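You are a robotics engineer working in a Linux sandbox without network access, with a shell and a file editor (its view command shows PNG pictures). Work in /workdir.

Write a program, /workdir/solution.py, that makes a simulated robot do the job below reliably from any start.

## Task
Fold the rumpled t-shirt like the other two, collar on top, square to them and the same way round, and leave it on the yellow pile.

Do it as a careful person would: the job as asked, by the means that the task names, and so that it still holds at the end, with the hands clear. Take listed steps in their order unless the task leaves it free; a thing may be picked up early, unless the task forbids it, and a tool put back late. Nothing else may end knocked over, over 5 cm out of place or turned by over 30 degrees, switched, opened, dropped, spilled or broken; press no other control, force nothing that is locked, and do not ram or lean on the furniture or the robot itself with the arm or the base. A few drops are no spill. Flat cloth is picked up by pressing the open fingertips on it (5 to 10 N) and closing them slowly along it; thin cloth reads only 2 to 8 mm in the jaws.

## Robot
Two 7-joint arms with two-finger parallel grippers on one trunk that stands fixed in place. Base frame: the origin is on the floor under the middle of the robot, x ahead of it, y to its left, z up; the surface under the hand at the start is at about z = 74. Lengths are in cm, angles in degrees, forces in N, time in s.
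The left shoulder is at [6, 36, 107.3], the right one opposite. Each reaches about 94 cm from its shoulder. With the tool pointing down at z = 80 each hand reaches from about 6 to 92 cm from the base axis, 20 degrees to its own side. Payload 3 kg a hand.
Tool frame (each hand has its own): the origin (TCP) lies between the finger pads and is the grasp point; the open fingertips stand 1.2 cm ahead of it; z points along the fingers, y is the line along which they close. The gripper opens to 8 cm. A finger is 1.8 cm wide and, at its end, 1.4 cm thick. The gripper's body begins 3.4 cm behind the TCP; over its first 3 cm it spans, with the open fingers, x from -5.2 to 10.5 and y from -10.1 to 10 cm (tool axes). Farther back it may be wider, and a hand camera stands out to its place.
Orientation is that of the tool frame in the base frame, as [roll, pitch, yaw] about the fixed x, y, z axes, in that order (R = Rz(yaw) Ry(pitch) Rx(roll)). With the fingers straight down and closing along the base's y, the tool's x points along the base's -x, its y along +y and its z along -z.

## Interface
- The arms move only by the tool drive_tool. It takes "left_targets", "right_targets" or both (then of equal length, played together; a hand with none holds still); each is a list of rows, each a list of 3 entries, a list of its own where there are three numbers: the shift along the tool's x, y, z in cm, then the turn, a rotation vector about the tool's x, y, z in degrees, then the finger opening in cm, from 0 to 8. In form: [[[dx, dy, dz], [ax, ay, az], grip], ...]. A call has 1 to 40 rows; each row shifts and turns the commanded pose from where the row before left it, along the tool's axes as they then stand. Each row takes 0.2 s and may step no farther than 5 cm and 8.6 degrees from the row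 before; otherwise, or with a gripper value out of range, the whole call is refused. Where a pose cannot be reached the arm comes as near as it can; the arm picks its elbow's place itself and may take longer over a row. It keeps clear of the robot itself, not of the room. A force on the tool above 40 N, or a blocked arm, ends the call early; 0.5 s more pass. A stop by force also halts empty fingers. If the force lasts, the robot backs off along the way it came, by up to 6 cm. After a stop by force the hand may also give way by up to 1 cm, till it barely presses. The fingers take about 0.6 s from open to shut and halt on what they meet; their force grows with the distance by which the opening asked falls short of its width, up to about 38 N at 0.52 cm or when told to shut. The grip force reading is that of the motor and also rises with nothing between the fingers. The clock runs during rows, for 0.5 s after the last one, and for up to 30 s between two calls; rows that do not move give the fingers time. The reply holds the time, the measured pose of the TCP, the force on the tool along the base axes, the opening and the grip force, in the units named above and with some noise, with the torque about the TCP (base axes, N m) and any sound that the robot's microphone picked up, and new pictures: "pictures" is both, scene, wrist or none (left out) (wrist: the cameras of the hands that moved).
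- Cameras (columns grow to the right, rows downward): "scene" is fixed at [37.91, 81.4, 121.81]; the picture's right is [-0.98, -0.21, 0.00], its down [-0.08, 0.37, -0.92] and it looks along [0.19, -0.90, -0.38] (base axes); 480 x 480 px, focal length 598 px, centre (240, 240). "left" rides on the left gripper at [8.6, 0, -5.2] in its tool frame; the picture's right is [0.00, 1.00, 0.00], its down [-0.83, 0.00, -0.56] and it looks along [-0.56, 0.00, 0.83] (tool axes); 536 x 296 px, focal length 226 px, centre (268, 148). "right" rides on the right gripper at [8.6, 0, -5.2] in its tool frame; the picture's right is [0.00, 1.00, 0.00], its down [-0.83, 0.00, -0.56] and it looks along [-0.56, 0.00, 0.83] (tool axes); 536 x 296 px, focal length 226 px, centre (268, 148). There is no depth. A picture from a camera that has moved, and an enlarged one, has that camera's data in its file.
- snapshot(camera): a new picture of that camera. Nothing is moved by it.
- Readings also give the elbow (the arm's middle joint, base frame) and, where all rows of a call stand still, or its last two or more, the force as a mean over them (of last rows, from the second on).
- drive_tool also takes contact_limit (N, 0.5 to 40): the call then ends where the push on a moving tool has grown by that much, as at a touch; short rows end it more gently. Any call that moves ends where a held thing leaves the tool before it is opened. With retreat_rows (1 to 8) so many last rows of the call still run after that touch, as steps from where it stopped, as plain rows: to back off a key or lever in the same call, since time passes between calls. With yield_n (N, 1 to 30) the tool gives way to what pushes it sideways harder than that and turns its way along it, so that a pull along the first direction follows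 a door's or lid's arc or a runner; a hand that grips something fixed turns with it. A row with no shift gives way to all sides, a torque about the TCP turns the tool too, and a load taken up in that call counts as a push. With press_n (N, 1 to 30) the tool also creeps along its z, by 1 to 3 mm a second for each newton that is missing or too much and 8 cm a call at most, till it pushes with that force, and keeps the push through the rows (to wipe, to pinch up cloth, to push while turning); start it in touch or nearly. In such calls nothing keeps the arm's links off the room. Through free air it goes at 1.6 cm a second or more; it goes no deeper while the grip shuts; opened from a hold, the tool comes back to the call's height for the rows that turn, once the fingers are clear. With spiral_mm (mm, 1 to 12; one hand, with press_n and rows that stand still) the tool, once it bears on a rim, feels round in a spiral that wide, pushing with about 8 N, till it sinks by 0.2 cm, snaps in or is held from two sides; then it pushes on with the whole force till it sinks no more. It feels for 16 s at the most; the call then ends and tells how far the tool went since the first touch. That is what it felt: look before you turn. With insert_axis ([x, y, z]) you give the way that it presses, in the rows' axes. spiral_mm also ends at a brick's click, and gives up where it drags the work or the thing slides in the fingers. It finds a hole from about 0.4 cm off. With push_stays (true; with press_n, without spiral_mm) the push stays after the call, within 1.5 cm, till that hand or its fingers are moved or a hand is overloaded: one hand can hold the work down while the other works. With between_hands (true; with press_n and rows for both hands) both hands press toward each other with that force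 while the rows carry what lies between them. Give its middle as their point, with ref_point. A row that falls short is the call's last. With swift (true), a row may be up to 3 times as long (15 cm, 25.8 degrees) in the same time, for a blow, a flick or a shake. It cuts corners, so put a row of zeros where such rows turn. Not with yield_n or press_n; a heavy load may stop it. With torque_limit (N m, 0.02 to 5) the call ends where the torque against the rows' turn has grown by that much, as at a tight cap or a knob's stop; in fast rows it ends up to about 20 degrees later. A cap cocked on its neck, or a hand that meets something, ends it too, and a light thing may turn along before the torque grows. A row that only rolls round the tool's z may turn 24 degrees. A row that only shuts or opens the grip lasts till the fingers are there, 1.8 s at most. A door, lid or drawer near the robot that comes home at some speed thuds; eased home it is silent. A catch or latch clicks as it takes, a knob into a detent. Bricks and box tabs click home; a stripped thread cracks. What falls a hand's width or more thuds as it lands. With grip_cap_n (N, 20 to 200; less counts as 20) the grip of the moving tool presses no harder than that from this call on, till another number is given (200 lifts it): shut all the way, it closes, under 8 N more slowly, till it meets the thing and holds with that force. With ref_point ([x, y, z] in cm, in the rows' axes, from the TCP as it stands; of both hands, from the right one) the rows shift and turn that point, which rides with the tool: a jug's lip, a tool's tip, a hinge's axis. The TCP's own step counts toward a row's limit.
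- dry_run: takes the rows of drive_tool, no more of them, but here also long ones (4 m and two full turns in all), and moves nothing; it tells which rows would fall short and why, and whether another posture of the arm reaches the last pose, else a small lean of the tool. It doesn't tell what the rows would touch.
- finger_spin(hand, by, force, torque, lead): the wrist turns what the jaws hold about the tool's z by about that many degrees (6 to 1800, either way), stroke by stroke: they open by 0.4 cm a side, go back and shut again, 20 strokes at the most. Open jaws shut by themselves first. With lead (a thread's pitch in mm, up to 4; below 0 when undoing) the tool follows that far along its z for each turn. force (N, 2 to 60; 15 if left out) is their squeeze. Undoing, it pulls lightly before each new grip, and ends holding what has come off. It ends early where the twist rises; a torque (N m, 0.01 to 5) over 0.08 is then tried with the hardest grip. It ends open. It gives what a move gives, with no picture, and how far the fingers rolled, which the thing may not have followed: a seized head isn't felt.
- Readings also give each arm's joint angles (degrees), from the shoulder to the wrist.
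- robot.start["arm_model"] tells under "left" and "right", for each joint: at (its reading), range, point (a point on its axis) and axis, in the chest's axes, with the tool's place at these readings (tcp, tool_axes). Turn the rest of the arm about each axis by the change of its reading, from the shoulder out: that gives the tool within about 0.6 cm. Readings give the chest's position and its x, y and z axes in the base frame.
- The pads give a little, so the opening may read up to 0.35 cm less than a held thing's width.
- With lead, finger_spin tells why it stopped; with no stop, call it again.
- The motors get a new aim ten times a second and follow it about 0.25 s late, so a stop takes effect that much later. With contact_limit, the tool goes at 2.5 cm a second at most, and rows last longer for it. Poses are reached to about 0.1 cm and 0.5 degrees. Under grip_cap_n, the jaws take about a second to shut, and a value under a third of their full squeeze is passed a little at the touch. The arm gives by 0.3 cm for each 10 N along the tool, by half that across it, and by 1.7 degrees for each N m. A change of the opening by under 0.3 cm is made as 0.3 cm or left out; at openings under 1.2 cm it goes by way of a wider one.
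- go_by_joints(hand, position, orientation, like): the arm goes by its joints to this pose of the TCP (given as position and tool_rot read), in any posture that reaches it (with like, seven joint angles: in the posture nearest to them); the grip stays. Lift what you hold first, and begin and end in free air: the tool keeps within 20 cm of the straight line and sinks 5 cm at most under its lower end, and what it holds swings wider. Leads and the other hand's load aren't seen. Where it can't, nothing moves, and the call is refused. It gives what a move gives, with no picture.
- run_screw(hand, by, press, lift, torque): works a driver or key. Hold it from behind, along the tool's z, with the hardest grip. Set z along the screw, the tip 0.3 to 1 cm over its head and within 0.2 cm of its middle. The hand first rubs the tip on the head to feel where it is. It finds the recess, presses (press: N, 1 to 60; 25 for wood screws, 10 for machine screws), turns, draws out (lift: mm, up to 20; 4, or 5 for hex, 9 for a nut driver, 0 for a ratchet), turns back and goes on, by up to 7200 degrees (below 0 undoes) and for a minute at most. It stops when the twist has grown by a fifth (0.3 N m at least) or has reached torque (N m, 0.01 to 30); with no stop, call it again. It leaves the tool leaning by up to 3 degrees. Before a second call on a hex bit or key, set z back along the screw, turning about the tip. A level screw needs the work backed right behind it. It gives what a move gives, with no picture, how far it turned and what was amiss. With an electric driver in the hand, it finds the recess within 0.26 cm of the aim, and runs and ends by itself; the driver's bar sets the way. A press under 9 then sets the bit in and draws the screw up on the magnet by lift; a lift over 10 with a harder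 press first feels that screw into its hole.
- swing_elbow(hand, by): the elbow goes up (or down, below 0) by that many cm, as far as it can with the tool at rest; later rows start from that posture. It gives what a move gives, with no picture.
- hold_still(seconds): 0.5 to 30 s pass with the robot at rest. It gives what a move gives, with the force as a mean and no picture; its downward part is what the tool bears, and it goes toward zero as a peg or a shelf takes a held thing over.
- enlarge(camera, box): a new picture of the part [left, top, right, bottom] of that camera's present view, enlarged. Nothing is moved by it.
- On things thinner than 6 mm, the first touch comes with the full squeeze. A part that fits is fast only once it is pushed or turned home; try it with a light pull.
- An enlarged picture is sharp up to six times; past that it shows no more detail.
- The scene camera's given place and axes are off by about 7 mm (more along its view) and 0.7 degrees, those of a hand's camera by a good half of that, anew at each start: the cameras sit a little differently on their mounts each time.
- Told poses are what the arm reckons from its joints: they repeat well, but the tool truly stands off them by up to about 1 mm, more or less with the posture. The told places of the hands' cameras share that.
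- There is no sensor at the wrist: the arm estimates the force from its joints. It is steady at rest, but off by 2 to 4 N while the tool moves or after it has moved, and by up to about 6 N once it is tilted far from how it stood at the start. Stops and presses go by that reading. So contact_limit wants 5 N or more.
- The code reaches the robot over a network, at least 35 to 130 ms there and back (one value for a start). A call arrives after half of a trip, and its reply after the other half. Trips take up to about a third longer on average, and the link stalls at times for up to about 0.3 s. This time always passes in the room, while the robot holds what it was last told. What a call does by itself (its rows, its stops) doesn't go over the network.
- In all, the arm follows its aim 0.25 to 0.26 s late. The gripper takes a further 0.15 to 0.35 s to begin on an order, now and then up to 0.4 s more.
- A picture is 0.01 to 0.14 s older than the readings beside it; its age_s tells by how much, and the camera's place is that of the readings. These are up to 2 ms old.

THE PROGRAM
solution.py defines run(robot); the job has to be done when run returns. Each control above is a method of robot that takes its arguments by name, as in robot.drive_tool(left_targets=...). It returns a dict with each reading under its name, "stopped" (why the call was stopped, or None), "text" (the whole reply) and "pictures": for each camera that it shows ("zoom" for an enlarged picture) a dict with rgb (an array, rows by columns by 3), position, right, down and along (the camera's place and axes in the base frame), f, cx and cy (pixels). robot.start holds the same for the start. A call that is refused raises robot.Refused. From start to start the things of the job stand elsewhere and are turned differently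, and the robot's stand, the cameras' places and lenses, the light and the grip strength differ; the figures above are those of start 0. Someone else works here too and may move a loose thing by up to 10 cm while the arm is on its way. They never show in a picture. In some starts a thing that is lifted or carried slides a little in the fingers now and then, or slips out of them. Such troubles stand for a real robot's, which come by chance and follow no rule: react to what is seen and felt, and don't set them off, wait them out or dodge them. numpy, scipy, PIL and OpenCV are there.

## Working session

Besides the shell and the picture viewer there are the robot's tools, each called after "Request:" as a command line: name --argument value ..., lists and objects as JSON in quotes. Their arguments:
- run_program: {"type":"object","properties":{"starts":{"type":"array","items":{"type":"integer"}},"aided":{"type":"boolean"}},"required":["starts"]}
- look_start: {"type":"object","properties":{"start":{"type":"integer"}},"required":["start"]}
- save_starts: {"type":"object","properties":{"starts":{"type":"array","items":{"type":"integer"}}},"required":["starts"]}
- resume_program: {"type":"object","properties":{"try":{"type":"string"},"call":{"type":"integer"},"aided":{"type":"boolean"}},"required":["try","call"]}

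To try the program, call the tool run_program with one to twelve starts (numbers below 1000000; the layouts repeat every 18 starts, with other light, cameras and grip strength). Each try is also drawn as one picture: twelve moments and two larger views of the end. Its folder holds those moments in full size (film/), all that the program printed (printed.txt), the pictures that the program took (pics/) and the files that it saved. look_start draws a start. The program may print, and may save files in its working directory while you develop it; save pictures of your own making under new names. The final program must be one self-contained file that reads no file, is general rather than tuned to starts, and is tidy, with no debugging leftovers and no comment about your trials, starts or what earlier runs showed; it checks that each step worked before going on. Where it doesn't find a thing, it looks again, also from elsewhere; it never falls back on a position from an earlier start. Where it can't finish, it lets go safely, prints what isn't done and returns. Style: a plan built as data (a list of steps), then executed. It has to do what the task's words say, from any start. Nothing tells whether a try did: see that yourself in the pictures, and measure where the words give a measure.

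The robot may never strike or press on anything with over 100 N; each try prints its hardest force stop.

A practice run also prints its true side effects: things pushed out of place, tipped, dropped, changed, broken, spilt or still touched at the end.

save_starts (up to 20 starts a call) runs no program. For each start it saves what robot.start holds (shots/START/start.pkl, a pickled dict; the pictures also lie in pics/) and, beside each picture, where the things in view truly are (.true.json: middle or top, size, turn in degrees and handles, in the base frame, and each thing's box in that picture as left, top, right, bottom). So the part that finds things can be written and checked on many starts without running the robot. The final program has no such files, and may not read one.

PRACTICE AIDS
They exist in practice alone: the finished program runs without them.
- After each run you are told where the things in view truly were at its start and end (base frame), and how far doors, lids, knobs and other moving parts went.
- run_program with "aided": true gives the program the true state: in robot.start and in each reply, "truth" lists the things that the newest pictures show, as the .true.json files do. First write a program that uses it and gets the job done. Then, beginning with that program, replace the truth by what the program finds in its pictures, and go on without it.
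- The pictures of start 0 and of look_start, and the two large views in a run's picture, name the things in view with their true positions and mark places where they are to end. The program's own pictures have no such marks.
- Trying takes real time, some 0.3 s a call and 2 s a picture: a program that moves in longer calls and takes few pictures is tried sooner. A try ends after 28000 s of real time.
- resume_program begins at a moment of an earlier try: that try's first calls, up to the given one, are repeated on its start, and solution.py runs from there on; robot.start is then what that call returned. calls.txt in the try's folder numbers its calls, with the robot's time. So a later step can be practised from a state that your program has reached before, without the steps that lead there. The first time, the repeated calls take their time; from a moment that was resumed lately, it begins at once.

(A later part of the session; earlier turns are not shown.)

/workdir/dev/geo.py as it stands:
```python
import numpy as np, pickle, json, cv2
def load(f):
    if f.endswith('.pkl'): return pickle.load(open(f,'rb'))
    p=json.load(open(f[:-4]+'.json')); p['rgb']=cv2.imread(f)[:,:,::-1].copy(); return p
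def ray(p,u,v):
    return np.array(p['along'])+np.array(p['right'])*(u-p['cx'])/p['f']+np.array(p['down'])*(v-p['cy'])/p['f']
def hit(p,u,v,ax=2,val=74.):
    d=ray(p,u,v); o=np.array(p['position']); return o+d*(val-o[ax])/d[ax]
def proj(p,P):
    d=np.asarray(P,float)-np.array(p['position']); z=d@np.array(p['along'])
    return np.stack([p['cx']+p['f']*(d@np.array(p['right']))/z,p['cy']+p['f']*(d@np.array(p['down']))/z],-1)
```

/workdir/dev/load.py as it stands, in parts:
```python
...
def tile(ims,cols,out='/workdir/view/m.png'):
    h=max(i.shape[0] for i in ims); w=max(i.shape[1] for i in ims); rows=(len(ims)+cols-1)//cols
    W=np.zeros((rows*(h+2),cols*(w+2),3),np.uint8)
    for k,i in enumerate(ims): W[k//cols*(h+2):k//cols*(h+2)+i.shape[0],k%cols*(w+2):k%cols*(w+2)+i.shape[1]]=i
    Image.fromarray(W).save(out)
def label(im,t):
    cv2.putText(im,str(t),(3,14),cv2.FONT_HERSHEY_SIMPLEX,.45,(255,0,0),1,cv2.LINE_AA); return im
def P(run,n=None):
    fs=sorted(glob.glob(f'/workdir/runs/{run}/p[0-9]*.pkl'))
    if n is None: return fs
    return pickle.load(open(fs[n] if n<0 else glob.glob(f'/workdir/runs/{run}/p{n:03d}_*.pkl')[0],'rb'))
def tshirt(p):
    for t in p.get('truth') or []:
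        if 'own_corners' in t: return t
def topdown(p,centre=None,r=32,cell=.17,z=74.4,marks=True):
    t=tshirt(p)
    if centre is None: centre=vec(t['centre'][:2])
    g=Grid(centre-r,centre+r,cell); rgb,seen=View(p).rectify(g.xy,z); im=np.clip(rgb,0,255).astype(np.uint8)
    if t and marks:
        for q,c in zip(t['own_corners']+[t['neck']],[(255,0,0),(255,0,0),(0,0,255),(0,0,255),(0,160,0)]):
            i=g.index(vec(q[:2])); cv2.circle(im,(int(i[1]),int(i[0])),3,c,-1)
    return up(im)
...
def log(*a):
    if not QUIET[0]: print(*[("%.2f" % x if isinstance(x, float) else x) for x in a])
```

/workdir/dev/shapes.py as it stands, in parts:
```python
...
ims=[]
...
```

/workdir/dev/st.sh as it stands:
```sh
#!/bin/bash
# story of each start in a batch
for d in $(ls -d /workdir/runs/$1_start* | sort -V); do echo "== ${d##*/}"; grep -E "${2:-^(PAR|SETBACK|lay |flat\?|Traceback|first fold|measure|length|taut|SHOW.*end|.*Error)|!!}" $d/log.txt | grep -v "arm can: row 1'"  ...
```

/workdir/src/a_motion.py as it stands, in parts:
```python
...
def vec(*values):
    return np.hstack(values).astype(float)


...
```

```bash
cd /workdir; W=130 dev/st.sh 034 '^(PAR|SETBACK|lay |flat\?|ready|Traceback|first fold|measure|length|SHOW.*end|.*Error)' | sed -E 's/ to \[.*//' 
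```

```text
== 034_start36
PAR {'until': 230, 'no_retry': True, 'steep': 0, 'lean': 0}
length 36.5
length 49.7
lay [1. 0.]  turn -26.5
lay [-1.  0.]  turn 1.2
flat? [ 97.1 100.  100. ] [27.5 50.8]
ready? [ 0.1 -0.1] -0.1 tips [ 2.5 -6.9] neck [([42.1,  0.3])] short [-8.5, -0.2]
first fold [-0.6 -0.4 -0.2 -0.2 -0.2 -0.2 -0.2 -0.2 -0.2 -0.2 -0.1] other side -15.0
measure 7.2 [44.  19.9] width 18.5 sides [-0.2 -0.3] [0.5 1.1]
SETBACK #105 Setback('a move did not arrive: out of reach')
measure 6.1 [43.9 19.9] width 18.7 sides [-0.1 -0.1] [0.9 1. ]
measure 3.8 [22.7 19.5] width 19.2 sides [-0.1 -0.2] [0.4 0.1]
SHOW #145 end left, near, right, near [0.5 1.1 2.  0.5] [([ 5.6, -1.5]), ([ 5.6, -1.8])] [4.6 0.2]
== 034_start39
PAR {'until': 230, 'no_retry': True, 'steep': 1, 'lean': 0}
length 30.5
length 46.5
length 44.2
length 41.5
length 49.0
lay [1. 0.]  turn -32.4
lay [-1.  0.]  turn -4.1
flat? [100. 100. 100.] [25.2 37.3]
ready? [0.3 0.4] 2.1 tips [ 5.2 -5. ] neck [([41.8,  0.5])] short [-0.1, -8.4]
first fold [ 0.1  0.   0.1  0.2  0.3  0.2  0.1 -0.  -0.2 -0.3 -0.4] other side -15.4
measure 9.1 [42.4 18.6] width 18.1 sides [-0.2 -0.6] [0.3 0.2]
SETBACK #136 Setback('a move did not arrive: out of reach')
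measure 8.7 [29.4 20.2] width 18.4 sides [-0.1 -0.2] [2.9 1.5]
SETBACK #145 Undone('the sides are not folded straight')
== 034_start41
PAR {'until': 230, 'no_retry': True, 'steep': 0, 'lean': 18}
length 37.0
length 46.5
length 45.7
length 46.5
length 47.2
lay [-1.  0.]  turn 26.1
flat? [100. 100. 100.] [28.5 64.3]
ready? [-0.1 -3.1] -4.9 tips [ 1.6 -6.8] neck [([41.8, -0.7])] short [-6.9, -7.2]
first fold [-0.3 -0.1 -0.1  0.2  0.2  0.3  0.1  0.   0.1  0.1  0.2] other side -14.2
measure -1.3 [43.  19.4] width 18.2 sides [-0.3 -0.4] [0.4 0.8]
measure -2.6 [21.6 18.8] width 18.5 sides [-0.1 -0.2] [0.2 0.1]
SHOW #148 end left, near, right, near [1.  0.6 0.  0.6] [([4.9, 0.9]), ([4.6, 0.8])] [4.4 0.2]
== 034_start43
PAR {'until': 230, 'no_retry': True, 'steep': 0, 'lean': 0}
length 35.2
length 50.2
lay [1. 0.]  turn -27.9
lay [-1.  0.]  turn -4.3
flat? [100. 100. 100.] [52.6 22.1]
ready? [1.3 0.4] -3.2 tips [ 2.9 -6. ] neck [([43.7,  0.3])] short [-4.2, -0.2]
first fold [-0.4 -0.5 -0.7 -0.9 -1.2 -1.6 -1.8 -1.9 -2.1 -2.5 -2.7] other side -15.5
SETBACK #78 Undone('the first side is not folded straight')
length 43.7
length 50.5
lay [ 0. -1.]  turn -14.9
SETBACK #129 Undone('time')
== 034_start44
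PAR {'until': 230, 'no_retry': True, 'steep': 1, 'lean': 0}
length 32.5
length 47.7
length 42.2
length 47.7
length 48.5
lay [1. 0.]  turn -32.2
lay [-1.  0.]  turn -1.7
lay [1. 0.]  turn 95.7
lay [-1.  0.]  turn 1.2
flat? [100. 100. 100.] [62.9 30.2]
ready? [-0.2 -0.2] 3.0 tips [4.8 4.3] neck [([40.1, -0.5])] short [-5.4, -0.3]
first fold [-2.5 -2.2 -1.8 -1.6 -1.3 -1.4 -1.6 -1.9 -2.3 -2.5 -2.8] other side -16.6
SETBACK #142 Undone('the first side is not folded straight')
== 034_start46
PAR {'until': 230, 'no_retry': True, 'steep': 0, 'lean': 18}
length 35.7
length 49.5
lay [1. 0.]  turn -26.6
lay [-1.  0.]  turn -0.4
flat? [100. 100. 100.] [25.7 50.7]
ready? [ 1.4 -0.9] -3.2 tips [ 4.2 -5.5] neck [([42.8,  0.2])] short [-3.4, -4.9]
first fold [ 0.2  0.1 -0.1 -0.1 -0.2 -0.2 -0.2 -0.2 -0.3 -0.4 -0.4] other side -15.0
measure -2.9 [44.4 19.7] width 18.8 sides [-0.2 -0.7] [0.4 0.7]
measure -2.4 [23.7 19.7] width 19.2 sides [-0.1 -0.3] [0.3 0.3]
SHOW #132 end left, near, right, near [ 3.1  1.3 -0.2  1.4] [([ 5.9, -0.4]), None] [4.6 0.2]
== 034_start47
PAR {'until': 230, 'no_retry': True, 'steep': 0, 'lean': 18}
length 37.5
length 48.0
length 48.7
lay [1. 0.]  turn -32.9
lay [-1.  0.]  turn -5.3
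flat? [100. 100. 100.] [19.5 27.8]
ready? [0.2 2.8] -1.6 tips [ 2.5 -8.1] neck [([40.6,  1.4])] short [-0.0, 0.2]
lay [1. 0.]  turn 2.1
lay [-1.  0.]  turn 2.4
flat? [100. 100. 100.] [21.7 35.5]
ready? [-0.7  2.1] 2.1 tips [3.2 2.8] neck [([39.6, -0.6])] short [-0.1, -0.2]
first fold [ 0.8  0.6  0.7  0.6  0.5  0.2  0.1 -0.2 -0.5 -0.8 -1.2] other side -15.8
measure 0.0 [37.4 19.8] width 18.0 sides [-0.8 -0.8] [0.8 0.6]
measure 0.0 [16.4 20. ] width 19.4 sides [ 0.  -0.2] [0.2 0.4]
SHOW #165 end left, near, right, near [1.3 0.9 0.1 1.4] [([5.5, 0.9]), ([5.2, 0.2])] [4.4 0. ]
== 034_start48
PAR {'until': 230, 'no_retry': True, 'steep': 0, 'lean': 18}
length 28.7
length 40.2
length 46.5
length 47.0
length 44.7
lay [-1.  0.]  turn -109.0
SETBACK #71 Setback('a move did not arrive: out of reach')
SETBACK #80 Undone('the shirt offers no good hold')
length 48.0
length 46.7
length 49.5
lay [1. 0.]  turn -28.4
SETBACK #142 Undone('time')
== 034_start49
PAR {'until': 230, 'no_retry': True, 'steep': 1, 'lean': 0}
length 37.2
length 49.2
lay [1. 0.]  turn -28.4
lay [-1.  0.]  turn 1.4
flat? [100.   95.2 100. ] [57.6 59. ]
ready? [ 0.  -0.4] -1.8 tips [ 4.2 -5.3] neck [([42.6, -0.4])] short [-0.1, -0.2]
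first fold [ 0.5  0.6  0.5  0.4  0.3  0.4  0.2  0.2  0.1 -0.   0. ] other side -15.1
measure 0.0 [42.8 18.8] width 17.8 sides [-0.2 -0.4] [0.  0.8]
measure 0.0 [21.6 18.8] width 18.4 sides [-0.2 -0.2] [0.4 0.2]
SHOW #140 end left, near, right, near [ 0.8  1.1 -0.4  1.1] [([4.7, 1.4]), ([4.6, 1.1])] [4.4 0.2]
== 034_start50
PAR {'until': 230, 'no_retry': True, 'steep': 1, 'lean': 18}
length 37.0
length 47.5
length 49.7
lay [1. 0.]  turn -20.8
lay [-1.  0.]  turn -2.1
flat? [100.  100.   72.7] [41.1 11.2]
lay [-1.  0.]  turn -2.0
flat? [100. 100.  50.] [17.8 32.1]
lay [1. 0.]  turn 2.1
lay [-1.  0.]  turn -0.8
flat? [100. 100. 100.] [14.2 41.2]
ready? [1.3 1. ] 4.1 tips [2.  1.4] neck [([42.4, -2.2])] short [-15.1, -0.2]
lay [-1.  0.]  turn 2.5
flat? [100. 100. 100.] [18.2 21.4]
ready? [-0.8 -0.6] -2.3 tips [ 3.1 -3. ] neck [([41.1,  0.2])] short [-16.0, -3.4]
lay [1. 0.]  turn -2.3
SETBACK #137 Undone('the shirt does not lie flat')
== 034_start51
PAR {'until': 230, 'no_retry': True, 'steep': 0, 'lean': 0}
length 38.0
length 48.0
length 50.5
lay [1. 0.]  turn -29.4
lay [-1.  0.]  turn -1.3
flat? [ 97.1  97.6 100. ] [19.3 66.5]
ready? [0.7 0.8] 1.6 tips [  3.  -10.1] neck [([40.8, -1.1])] short [-0.1, -0.2]
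first fold [-0.5 -0.3 -0.2 -0.1 -0.2 -0.3 -0.6 -0.6 -0.7 -0.8 -1.1] other side -15.8
measure 0.0 [39.  19.2] width 18.2 sides [-0.6 -0.8] [1.2 0.4]
measure 0.0 [18.4 19.6] width 19.6 sides [ 0.  -0.8] [0. 0.]
SHOW #140 end left, near, right, near [1.8 1.3 0.5 1.2] [None, ([ 3.8, -0.6])] [4.6 0.2]
== 034_start52
PAR {'until': 230, 'no_retry': True, 'steep': 1, 'lean': 18}
length 36.7
length 49.2
SETBACK #31 Setback('the right hand does not hold the shirt')
length 46.2
length 44.5
length 46.0
length 46.5
length 46.7
SETBACK #100 Undone('the shirt offers no good hold')
length 39.0
length 46.0
length 43.5
length 49.0
```

```bash
cd /workdir; python3 dev/ends.py 034 2>&1 | cut -c1-250
```

```text
start36 corners [[-10.9, -10.2], [-10.6, 8.7], [9.8, -10.0], [10.6, 6.6]] neck [11.2 -1.1] hem [[3.9, 5.9], [5.4, -5.6]] top 82.5
start41 corners [[-10.2, -8.4], [-10.9, 9.1], [8.0, -8.2], [11.9, 6.5]] neck [10.7  1.2] hem [[4.0, 6.6], [5.7, -2.3]] top 82.0
start46 corners [[-10.5, -8.5], [-11.0, 9.2], [9.8, -8.3], [10.0, 9.5]] neck [10.6 -0.2] hem [[3.3, 11.8], [2.8, -4.7]] top 82.2
start47 corners [[-10.8, -8.8], [-10.8, 8.8], [8.9, -9.4], [10.1, 9.5]] neck [11.   1.5] hem [[4.7, 4.0], [5.4, -5.4]] top 82.5
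start49 corners [[-10.6, -8.5], [-11.9, 8.7], [9.1, -8.3], [10.4, 9.1]] neck [11.   1.4] hem [[4.3, 5.6], [5.6, -4.0]] top 81.8
start51 corners [[-11.1, -9.5], [-12.4, 7.3], [9.5, -4.5], [8.5, 10.6]] neck [9.4 0.9] hem [[2.9, 9.3], [1.0, -5.2]] top 83.1
```

View /workdir/view/m.png

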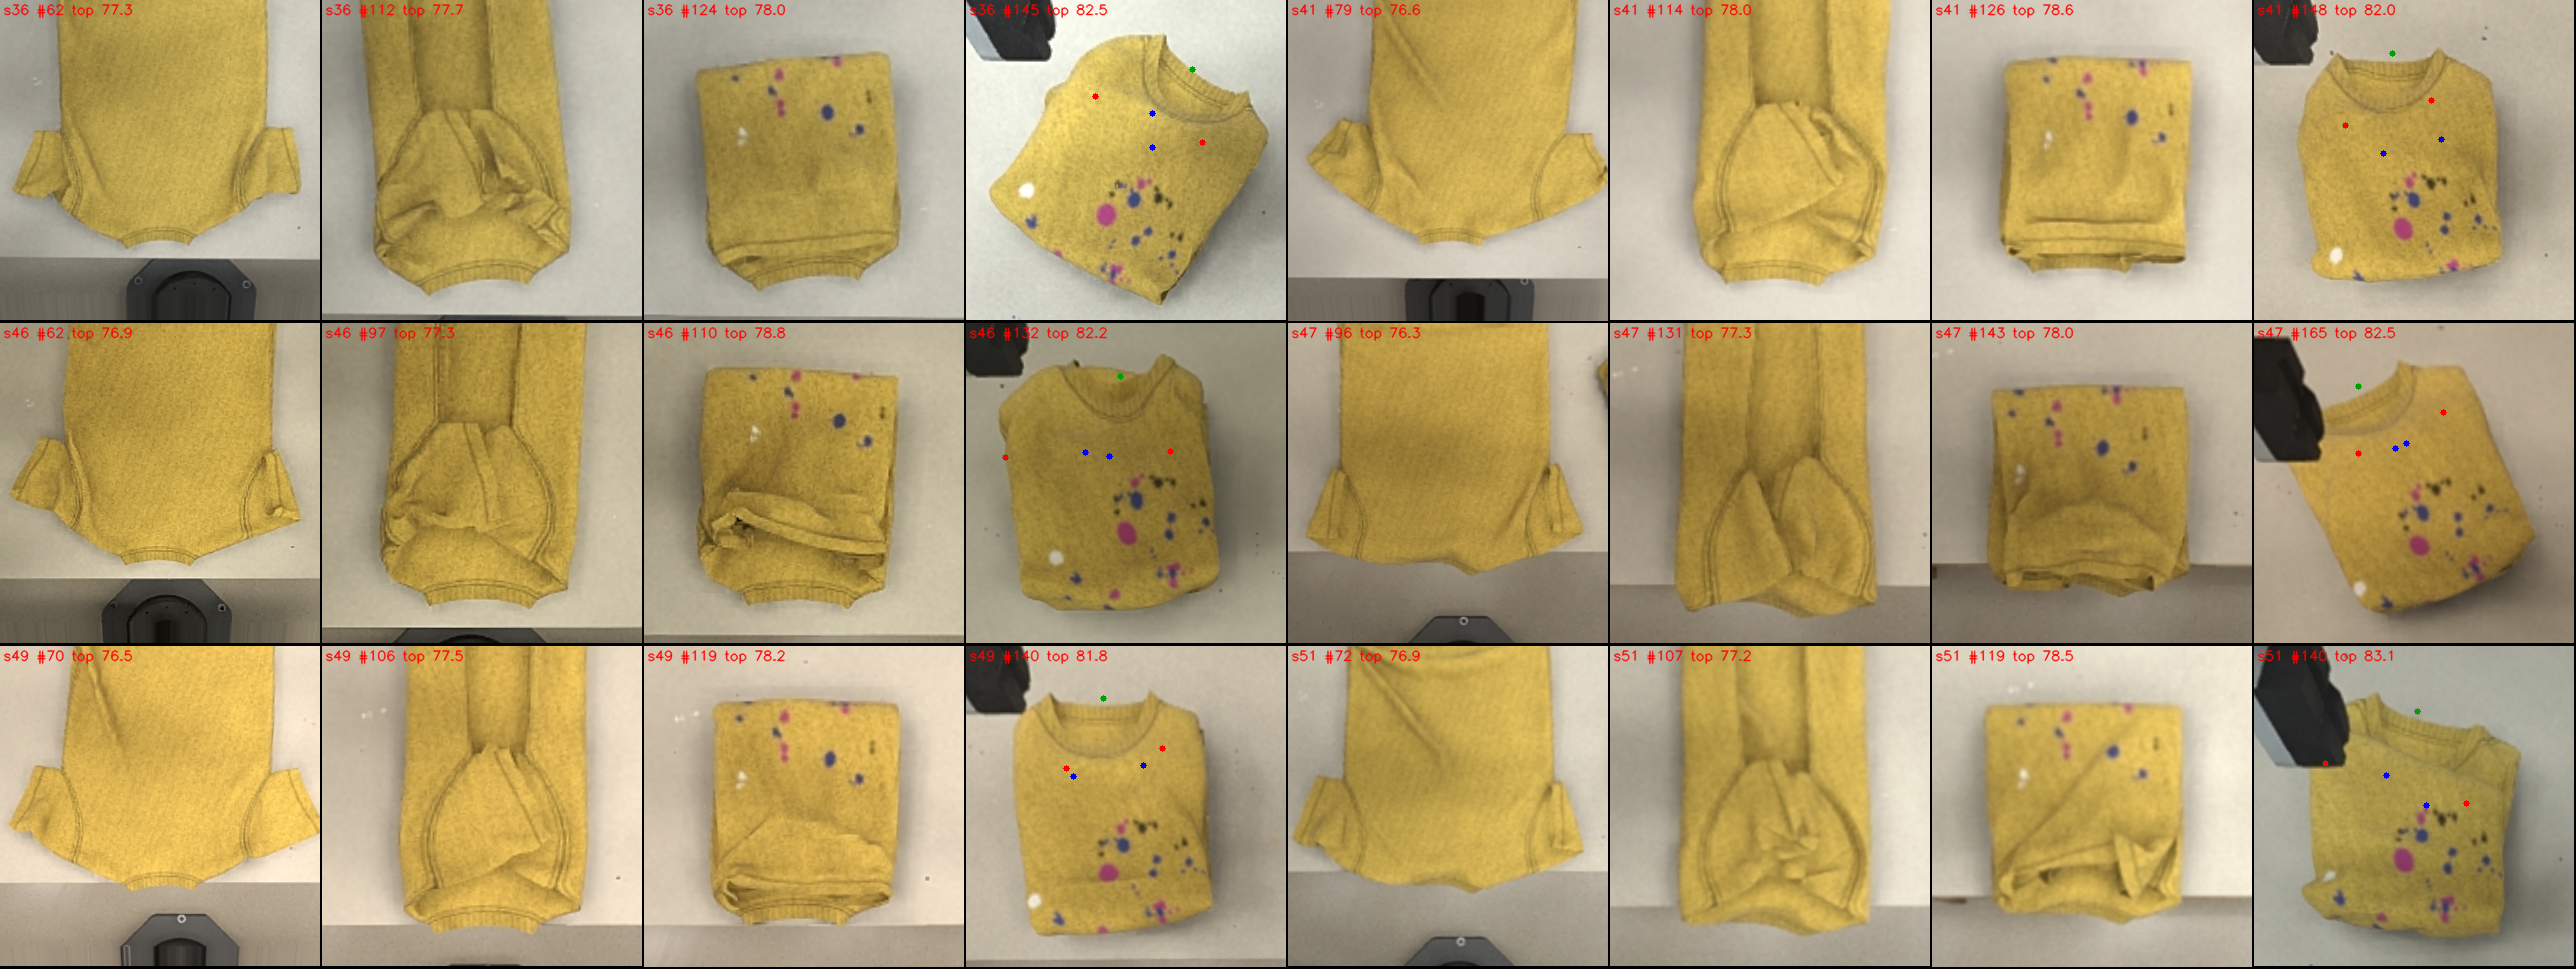

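```bash
cd /workdir; cat dev/lows.py; grep -hE "!!" runs/034_start{36,39,48}/log.txt | grep -v "row 1'\]" | cut -c1-260; python3 dev/lows.py 034 1,2,3
```

```text
# lows.py RUN : hanging and laid-out views of each lowest-point step
exec(open('/workdir/dev/load.py').read()); QUIET[0]=1
ims=[]; turns=[int(a) for a in sys.argv[2].split(',')]
for d in sorted(glob.glob(f'/workdir/runs/{sys.argv[1]}_*'),key=lambda d:int(d.split('start')[1])):
    r=os.path.basename(d); L=open(d+'/log.txt').read().split('\n'); k=0; last=None
    for i,l in enumerate(L):
        if l.startswith('STEP spread'): k=0
        m=re.match(r'\s+TRUE #(\d+)',l)
        if m: last=int(m[1])
        if l.startswith('length'): k+=1; hang=last; ln=float(l.split()[1])
        m=re.match(r'LOW #(\d+)',l)
        if m and k in turns:
            p=P(r,int(m[1])); t=tshirt(p); st=p['state']
            hold=[x for x in L[i:i+8] if 'touch' in x]
            if not hold: continue
            hand='l' if 'left' in glob.glob(f'{d}/p{int(m[1]):03d}_*')[0] else 'r'
            at=vec(eval(re.search(r' %s (\[[^\]]*\])'%hand,hold[0])[1]))
            G,im=canvas(p,at[:2]+vec(0,-6 if hand=='l' else 6),16,.16)
            for q,c in zip(t['own_corners']+[t['neck']],[(255,0,0),(255,0,0),(0,200,255),(0,200,255),(0,160,0)]): dots(im,G,q[:2],c,3)
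            dots(im,G,at[:2],(0,0,0),3)
            ims.append(label(up(im),'%s#%s h%d %.1f'%(r.split('start')[1],m[1],k,ln)))
tile(ims,9)
   !! #104 ['right hand out of reach, approached as far as the arm can: row 3 (row 3: the arm is stretched; short by 0.6 cm and 0.0 degrees)']
   !! #105 ['right hand out of reach, approached as far as the arm can: row 1 (row 1: the arm is stretched; short by 0.4 cm and 3.0 degrees)']
   !! #118 ['right hand out of reach, approached as far as the arm can: row 4 (row 4: the arm is stretched; short by 0.6 cm and 0.0 degrees)']
   !! #136 ['left hand out of reach, approached as far as the arm can: row 18 (row 18: the arm would meet the other arm; short by 2.3 cm and 1.0 degrees)']
   !! #68 ['left hand out of reach, approached as far as the arm can: row 7 (row 7: the arm would meet the other arm; short by 1.6 cm and 7.0 degrees)', 'right hand out of reach, approached as far as the arm can: row 7 (row 7: the arm would meet the other arm;
   !! #69 ['left hand out of reach, approached as far as the arm can: row 1 (row 1: the arm would meet the other arm; short by 2.8 cm and 8.0 degrees)']
   !! #71 ['left hand out of reach, approached as far as the arm can: row 4 (row 4: the arm would meet the other arm; short by 2.6 cm and 7.0 degrees)']
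   !! #75 ['right hand out of reach, approached as far as the arm can: row 1 (row 1: the arm would meet the other arm; short by 3.4 cm and 0.0 degrees)']
   !! #76 ['right hand out of reach, approached as far as the arm can: row 1 (row 1: the arm would meet the other arm; short by 6.7 cm and 0.0 degrees)']
```

View /workdir/view/m.png

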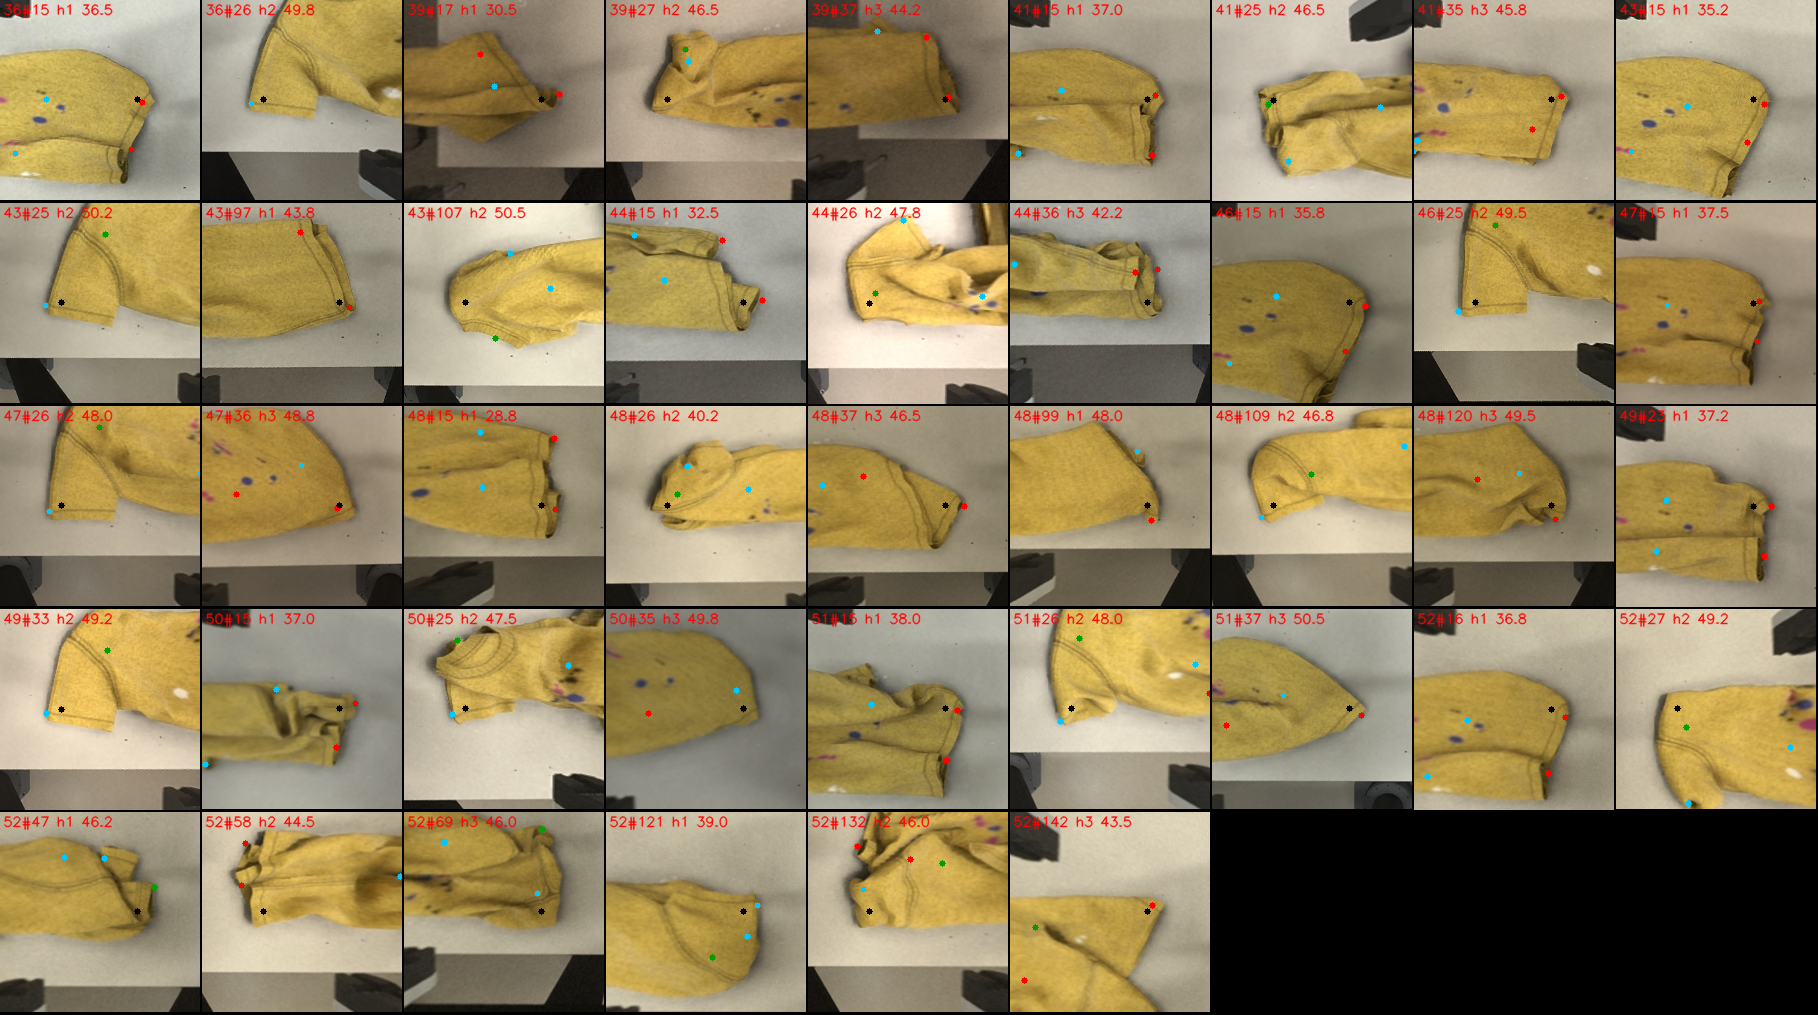

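```bash
cd /workdir; cat dev/shapes.py; cat > dev/steps.py <<'EOF'
# steps.py RUN start... : all overviews of some starts
exec(open('/workdir/dev/load.py').read()); ims=[]
for s in sys.argv[2:]:
    r=f'{sys.argv[1]}_start{s}'; step=''
    for l in open(f'/workdir/runs/{r}/log.txt'):
        if l.startswith('STEP'): step=l[5:18]
        m=re.match(r'SHOW #(\d+)',l)
        if m and 'pick' not in l:
            p=P(r,int(m[1])); t=tshirt(p)
            c=None if t else vec(55,0)
            ims.append(label(topdown(p,centre=c,r=30,cell=.2),'s%s #%s %s'%(s,m[1],step)))
tile(ims,6)
EOF
python3 dev/steps.py 034 43 44 39 50
```

```text
exec(open('/workdir/dev/load.py').read())
# every overview of a run, top-down, one row per start
run=sys.argv[1]; cell=float(sys.argv[2]) if len(sys.argv)>2 else .3; cols=int(sys.argv[3]) if len(sys.argv)>3 else 10
want=sys.argv[4:]
ims=[]
for d in sorted(glob.glob(f'/workdir/runs/{run}_*'),key=lambda d:int(d.split('start')[1])):
    r=os.path.basename(d)
    if want and r.split('start')[1] not in want: continue
    for l in open(d+'/log.txt'):
        m=re.match(r'(SHAPE|SHOW) #(\d+) ?(\S*)',l)
        if m and m[3]!='pick':
            p=P(r,int(m[2]))
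            if tshirt(p): ims.append(label(topdown(p,cell=cell,r=29),'s%s #%s'%(r.split('start')[1],m[2])))
tile(ims,cols)
```

View /workdir/view/m.png

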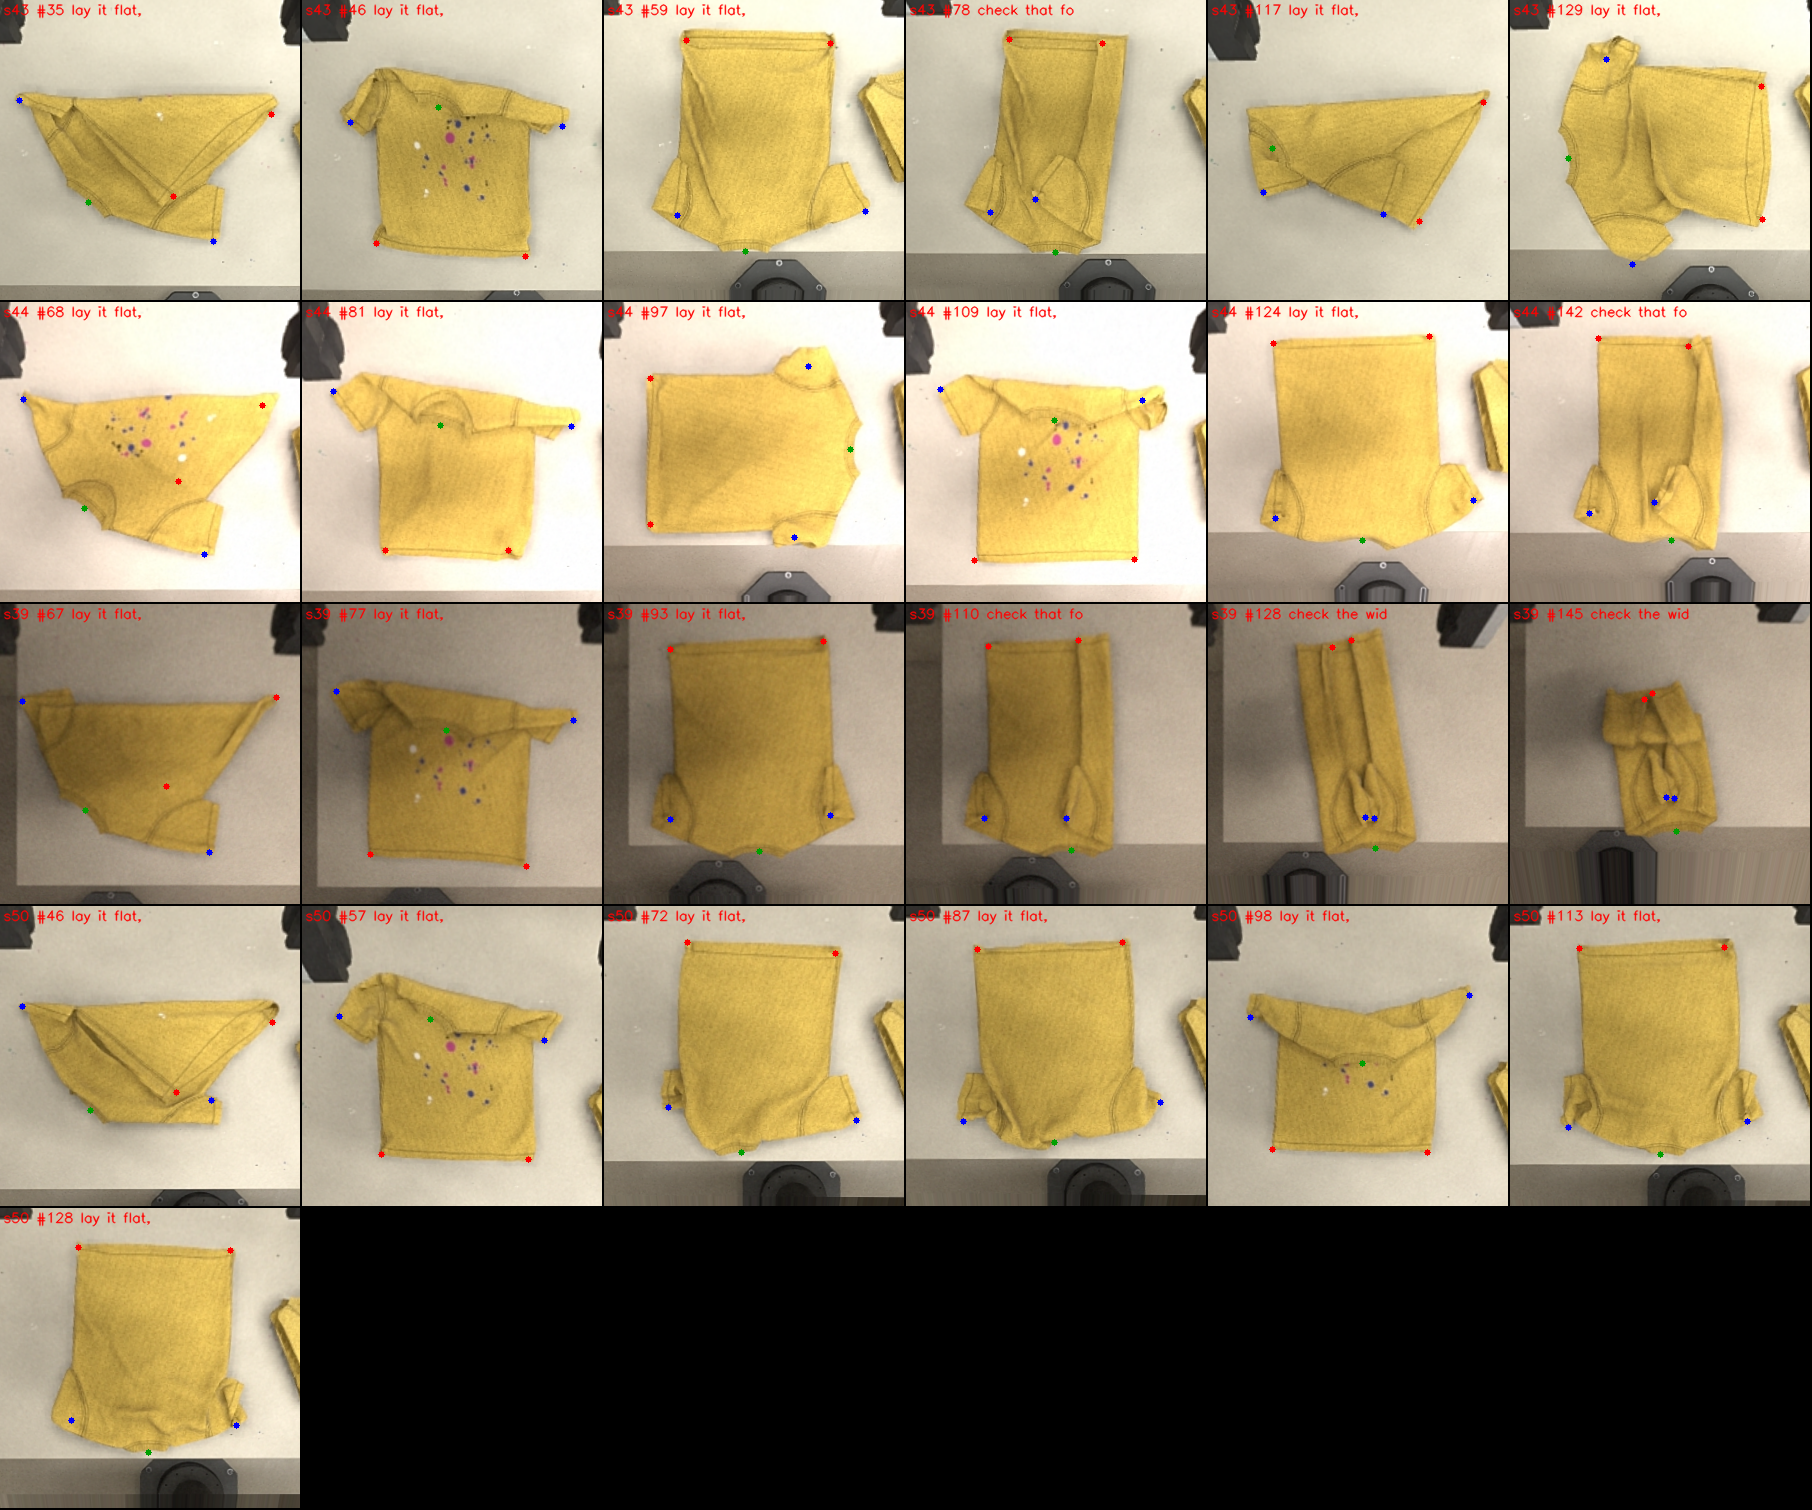

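```bash
cd /workdir; sed -n '/STEP fold one/,/SETBACK/p' runs/034_start44/log.txt | cut -c1-200;  sed -n '/STEP fold one/,/SETBACK/p' runs/034_start43/log.txt | cut -c1-200; grep -E "ready" -A0 runs/034_start4[34]/log.txt | cut -c1-200;  grep -E "TRUE #(124|59) " runs/034_start4[34]/log.txt | cut -c1-200; grep -h survey runs/034_start4[34]/log.txt
```

```text
STEP fold one side in #124 223.50
fold side 1 [77.7 -4.6] [ 47.5 -14. ]
   TRUE #127 [[78.0, 27.7, 75.0], [79.2, -3.4, 75.1], [46.6, -12.3, 74.4], [42.9, 27.3, 76.0]] neck [38.5, 9.8, 71.2] open 0.94 top 76.30
PEEK #127 left
edge shift [array([-0. ,  0.7])]
   touch #129 t 230.00 l [47.45, -12.79, 75.5] Fz1.8 w3.98 g0.0 r [56.92, -49.05, 91.96] Fz1.1 w4.0 g0.1
   hold #130 t 232.40 l [47.32, -10.7, 76.79] Fz-2.3 w0.34 g9.8 r [56.94, -49.06, 91.95] Fz1.3 w4.0 g0.1
   TRUE #133 [[77.9, 27.6, 75.0], [79.3, -3.4, 75.1], [46.0, 0.3, 81.6], [42.9, 27.3, 76.0]] neck [38.4, 9.8, 71.3] open 0.87 top 82.50
PEEK #133 right
edge shift [array([-0. ,  0.7])]
   touch #135 t 239.20 l [46.68, 1.03, 82.66] Fz1.4 w0.34 g9.4 r [77.73, -3.45, 75.56] Fz1.0 w4.0 g0.0
   hold #136 t 241.70 l [46.68, 1.03, 82.66] Fz1.5 w0.34 g9.7 r [77.59, -1.46, 76.72] Fz0.5 w0.29 g8.6
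   hold #137 t 244.00 l [46.1, 12.16, 76.59] Fz1.4 w0.34 g9.4 r [76.71, 6.6, 76.66] Fz2.0 w0.29 g8.2
STEP check that fold #139 247.00
   TRUE #142 [[78.9, 27.5, 75.0], [77.3, 9.5, 76.5], [46.2, 16.1, 76.0], [44.0, 29.2, 76.0]] neck [38.5, 12.7, 71.1] open 0.69 top 77.20
SHOW #142 254.80
first fold [-2.5 -2.2 -1.8 -1.6 -1.3 -1.4 -1.6 -1.9 -2.3 -2.5 -2.8] other side -16.62
SETBACK #142 Undone('the first side is not folded straight')
STEP fold one side in #59 106.80
fold side 1 [77.1 -3.4] [ 44.9 -10.2]
   TRUE #62 [[77.7, 26.4, 76.5], [77.2, -2.4, 74.9], [43.6, -9.5, 74.5], [42.8, 28.0, 75.6]] neck [35.6, 14.4, 74.2] open 0.91 top 76.80
PEEK #62 left
edge shift [array([-0. , -0.2])]
   touch #64 t 114.40 l [44.9, -9.94, 75.51] Fz1.6 w4.0 g0.1 r [56.91, -45.2, 92.03] Fz2.4 w4.0 g0.1
   hold #65 t 116.80 l [44.97, -7.91, 76.79] Fz0.9 w0.28 g5.8 r [56.93, -45.21, 92.01] Fz2.4 w4.0 g0.0
   TRUE #68 [[77.7, 26.3, 76.5], [77.2, -2.4, 74.9], [44.4, 4.7, 82.5], [42.8, 28.0, 75.6]] neck [35.7, 14.2, 74.2] open 0.84 top 83.30
PEEK #68 right
edge shift [array([0.1, 0.9])]
   touch #70 t 125.20 l [45.75, 5.23, 83.64] Fz-0.4 w0.28 g5.8 r [77.27, -2.02, 75.42] Fz3.8 w4.0 g0.5
   hold #71 t 127.80 l [45.74, 5.22, 83.64] Fz0.1 w0.28 g5.4 r [77.29, -0.03, 76.77] Fz0.1 w0.25 g37.7
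   hold #72 t 130.20 l [46.53, 17.92, 76.55] Fz0.2 w0.28 g5.5 r [77.46, 6.94, 76.58] Fz0.2 w0.25 g38.1
STEP check that fold #74 132.90
   TRUE #78 [[78.4, 26.7, 76.3], [77.5, 8.1, 74.7], [46.3, 21.4, 75.9], [43.7, 30.5, 75.6]] neck [35.7, 17.5, 74.2] open 0.69 top 76.70
SHOW #78 144.20
first fold [-0.4 -0.5 -0.7 -0.9 -1.2 -1.6 -1.8 -1.9 -2.1 -2.5 -2.7] other side -15.53
SETBACK #78 Undone('the first side is not folded straight')
runs/034_start43/log.txt:ready? [1.3 0.4] -3.27 tips [ 2.9 -6. ] neck [array([43.7,  0.3])] short [-4.240302289131208, -0.23622866072146564]
--
runs/034_start44/log.txt:ready? [-0.2 -0.2] 3.08 tips [4.8 4.3] neck [array([40.1, -0.5])] short [-5.464075219877145, -0.3387433915159619]
runs/034_start43/log.txt:   TRUE #59 [[77.7, 26.4, 76.5], [77.2, -2.4, 74.9], [43.6, -9.5, 74.5], [42.8, 28.0, 75.6]] neck [35.6, 14.4, 74.2] open 0.91 top 76.80
runs/034_start44/log.txt:   TRUE #124 [[78.0, 27.7, 75.0], [79.2, -3.4, 75.1], [46.6, -12.3, 74.4], [42.9, 27.3, 76.0]] neck [38.5, 9.8, 71.2] open 0.94 top 76.30
survey 36.00 -72.60 59.00 [ 61.6 -20.3] 24.23 [22.3 18.6] [74.1 45.1] bench [78.  11.8]
survey 36.00 -72.60 59.00 [ 61.6 -20.3] 24.23 [22.2 18.6] [57.4 18.1] bench [78.  11.8]
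survey 40.80 -81.80 49.00 [ 63.5 -21.4] 9.78 [22.4 18.6] [77.6 33.9] bench [78.8 11.7]
```

```bash
cd /workdir; cat dev/scenes.py; cat dev/peeks.py; python3 dev/scenes.py 034 hem
```

```text
# scenes.py RUN : last scene picture of each start, cut round the shirt
exec(open('/workdir/dev/load.py').read()); ims=[]
for d in sorted(glob.glob(f'/workdir/runs/{sys.argv[1]}_*'),key=lambda d:int(d.split('start')[1])):
    r=os.path.basename(d)
    for l in open(d+'/log.txt'):
        m=re.match(r'PEEK #(\d+) (%s)'%(sys.argv[2] if sys.argv[2:] else 'end'),l)
        if m:
            p=P(r,int(m[1])); t=tshirt(p)
            if not t: continue
            v=View(p); c=v.project(vec(t['centre'])); s=v.focal/norm(vec(t['centre'])-v.origin)*20
            M=np.float32([[200/s,0,200-c[0]*200/s],[0,200/s,150-c[1]*200/s]])
            ims.append(label(cv2.warpAffine(p['rgb'],M,(400,300),flags=cv2.INTER_CUBIC),'%s#%s %s top %.1f'%(r[4:],m[1],m[2],t['top_z'])))
tile(ims,4)
exec(open('/workdir/dev/load.py').read())
r=sys.argv[1]; ims=[]
for l in open(f'/workdir/runs/{r}/log.txt'):
    m=re.match(r'(SHAPE|SHOW|PEEK) #(\d+) ?(.*)',l)
    if m:
        p=P(r,int(m[2]))
        if m[1]=='PEEK': im=np.ascontiguousarray(p['rgb'][:,68:468]) if p['rgb'].shape[1]>500 else cv2.resize(p['rgb'],(400,400))
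        else:
            rad=float(sys.argv[3]) if len(sys.argv)>3 else 28; im=topdown(p,cell=rad/200,r=rad)
        ims.append(label(im,'#%s %s'%(m[2],m[3][:40])))
tile(ims,int(sys.argv[2]) if len(sys.argv)>2 else 4)
```

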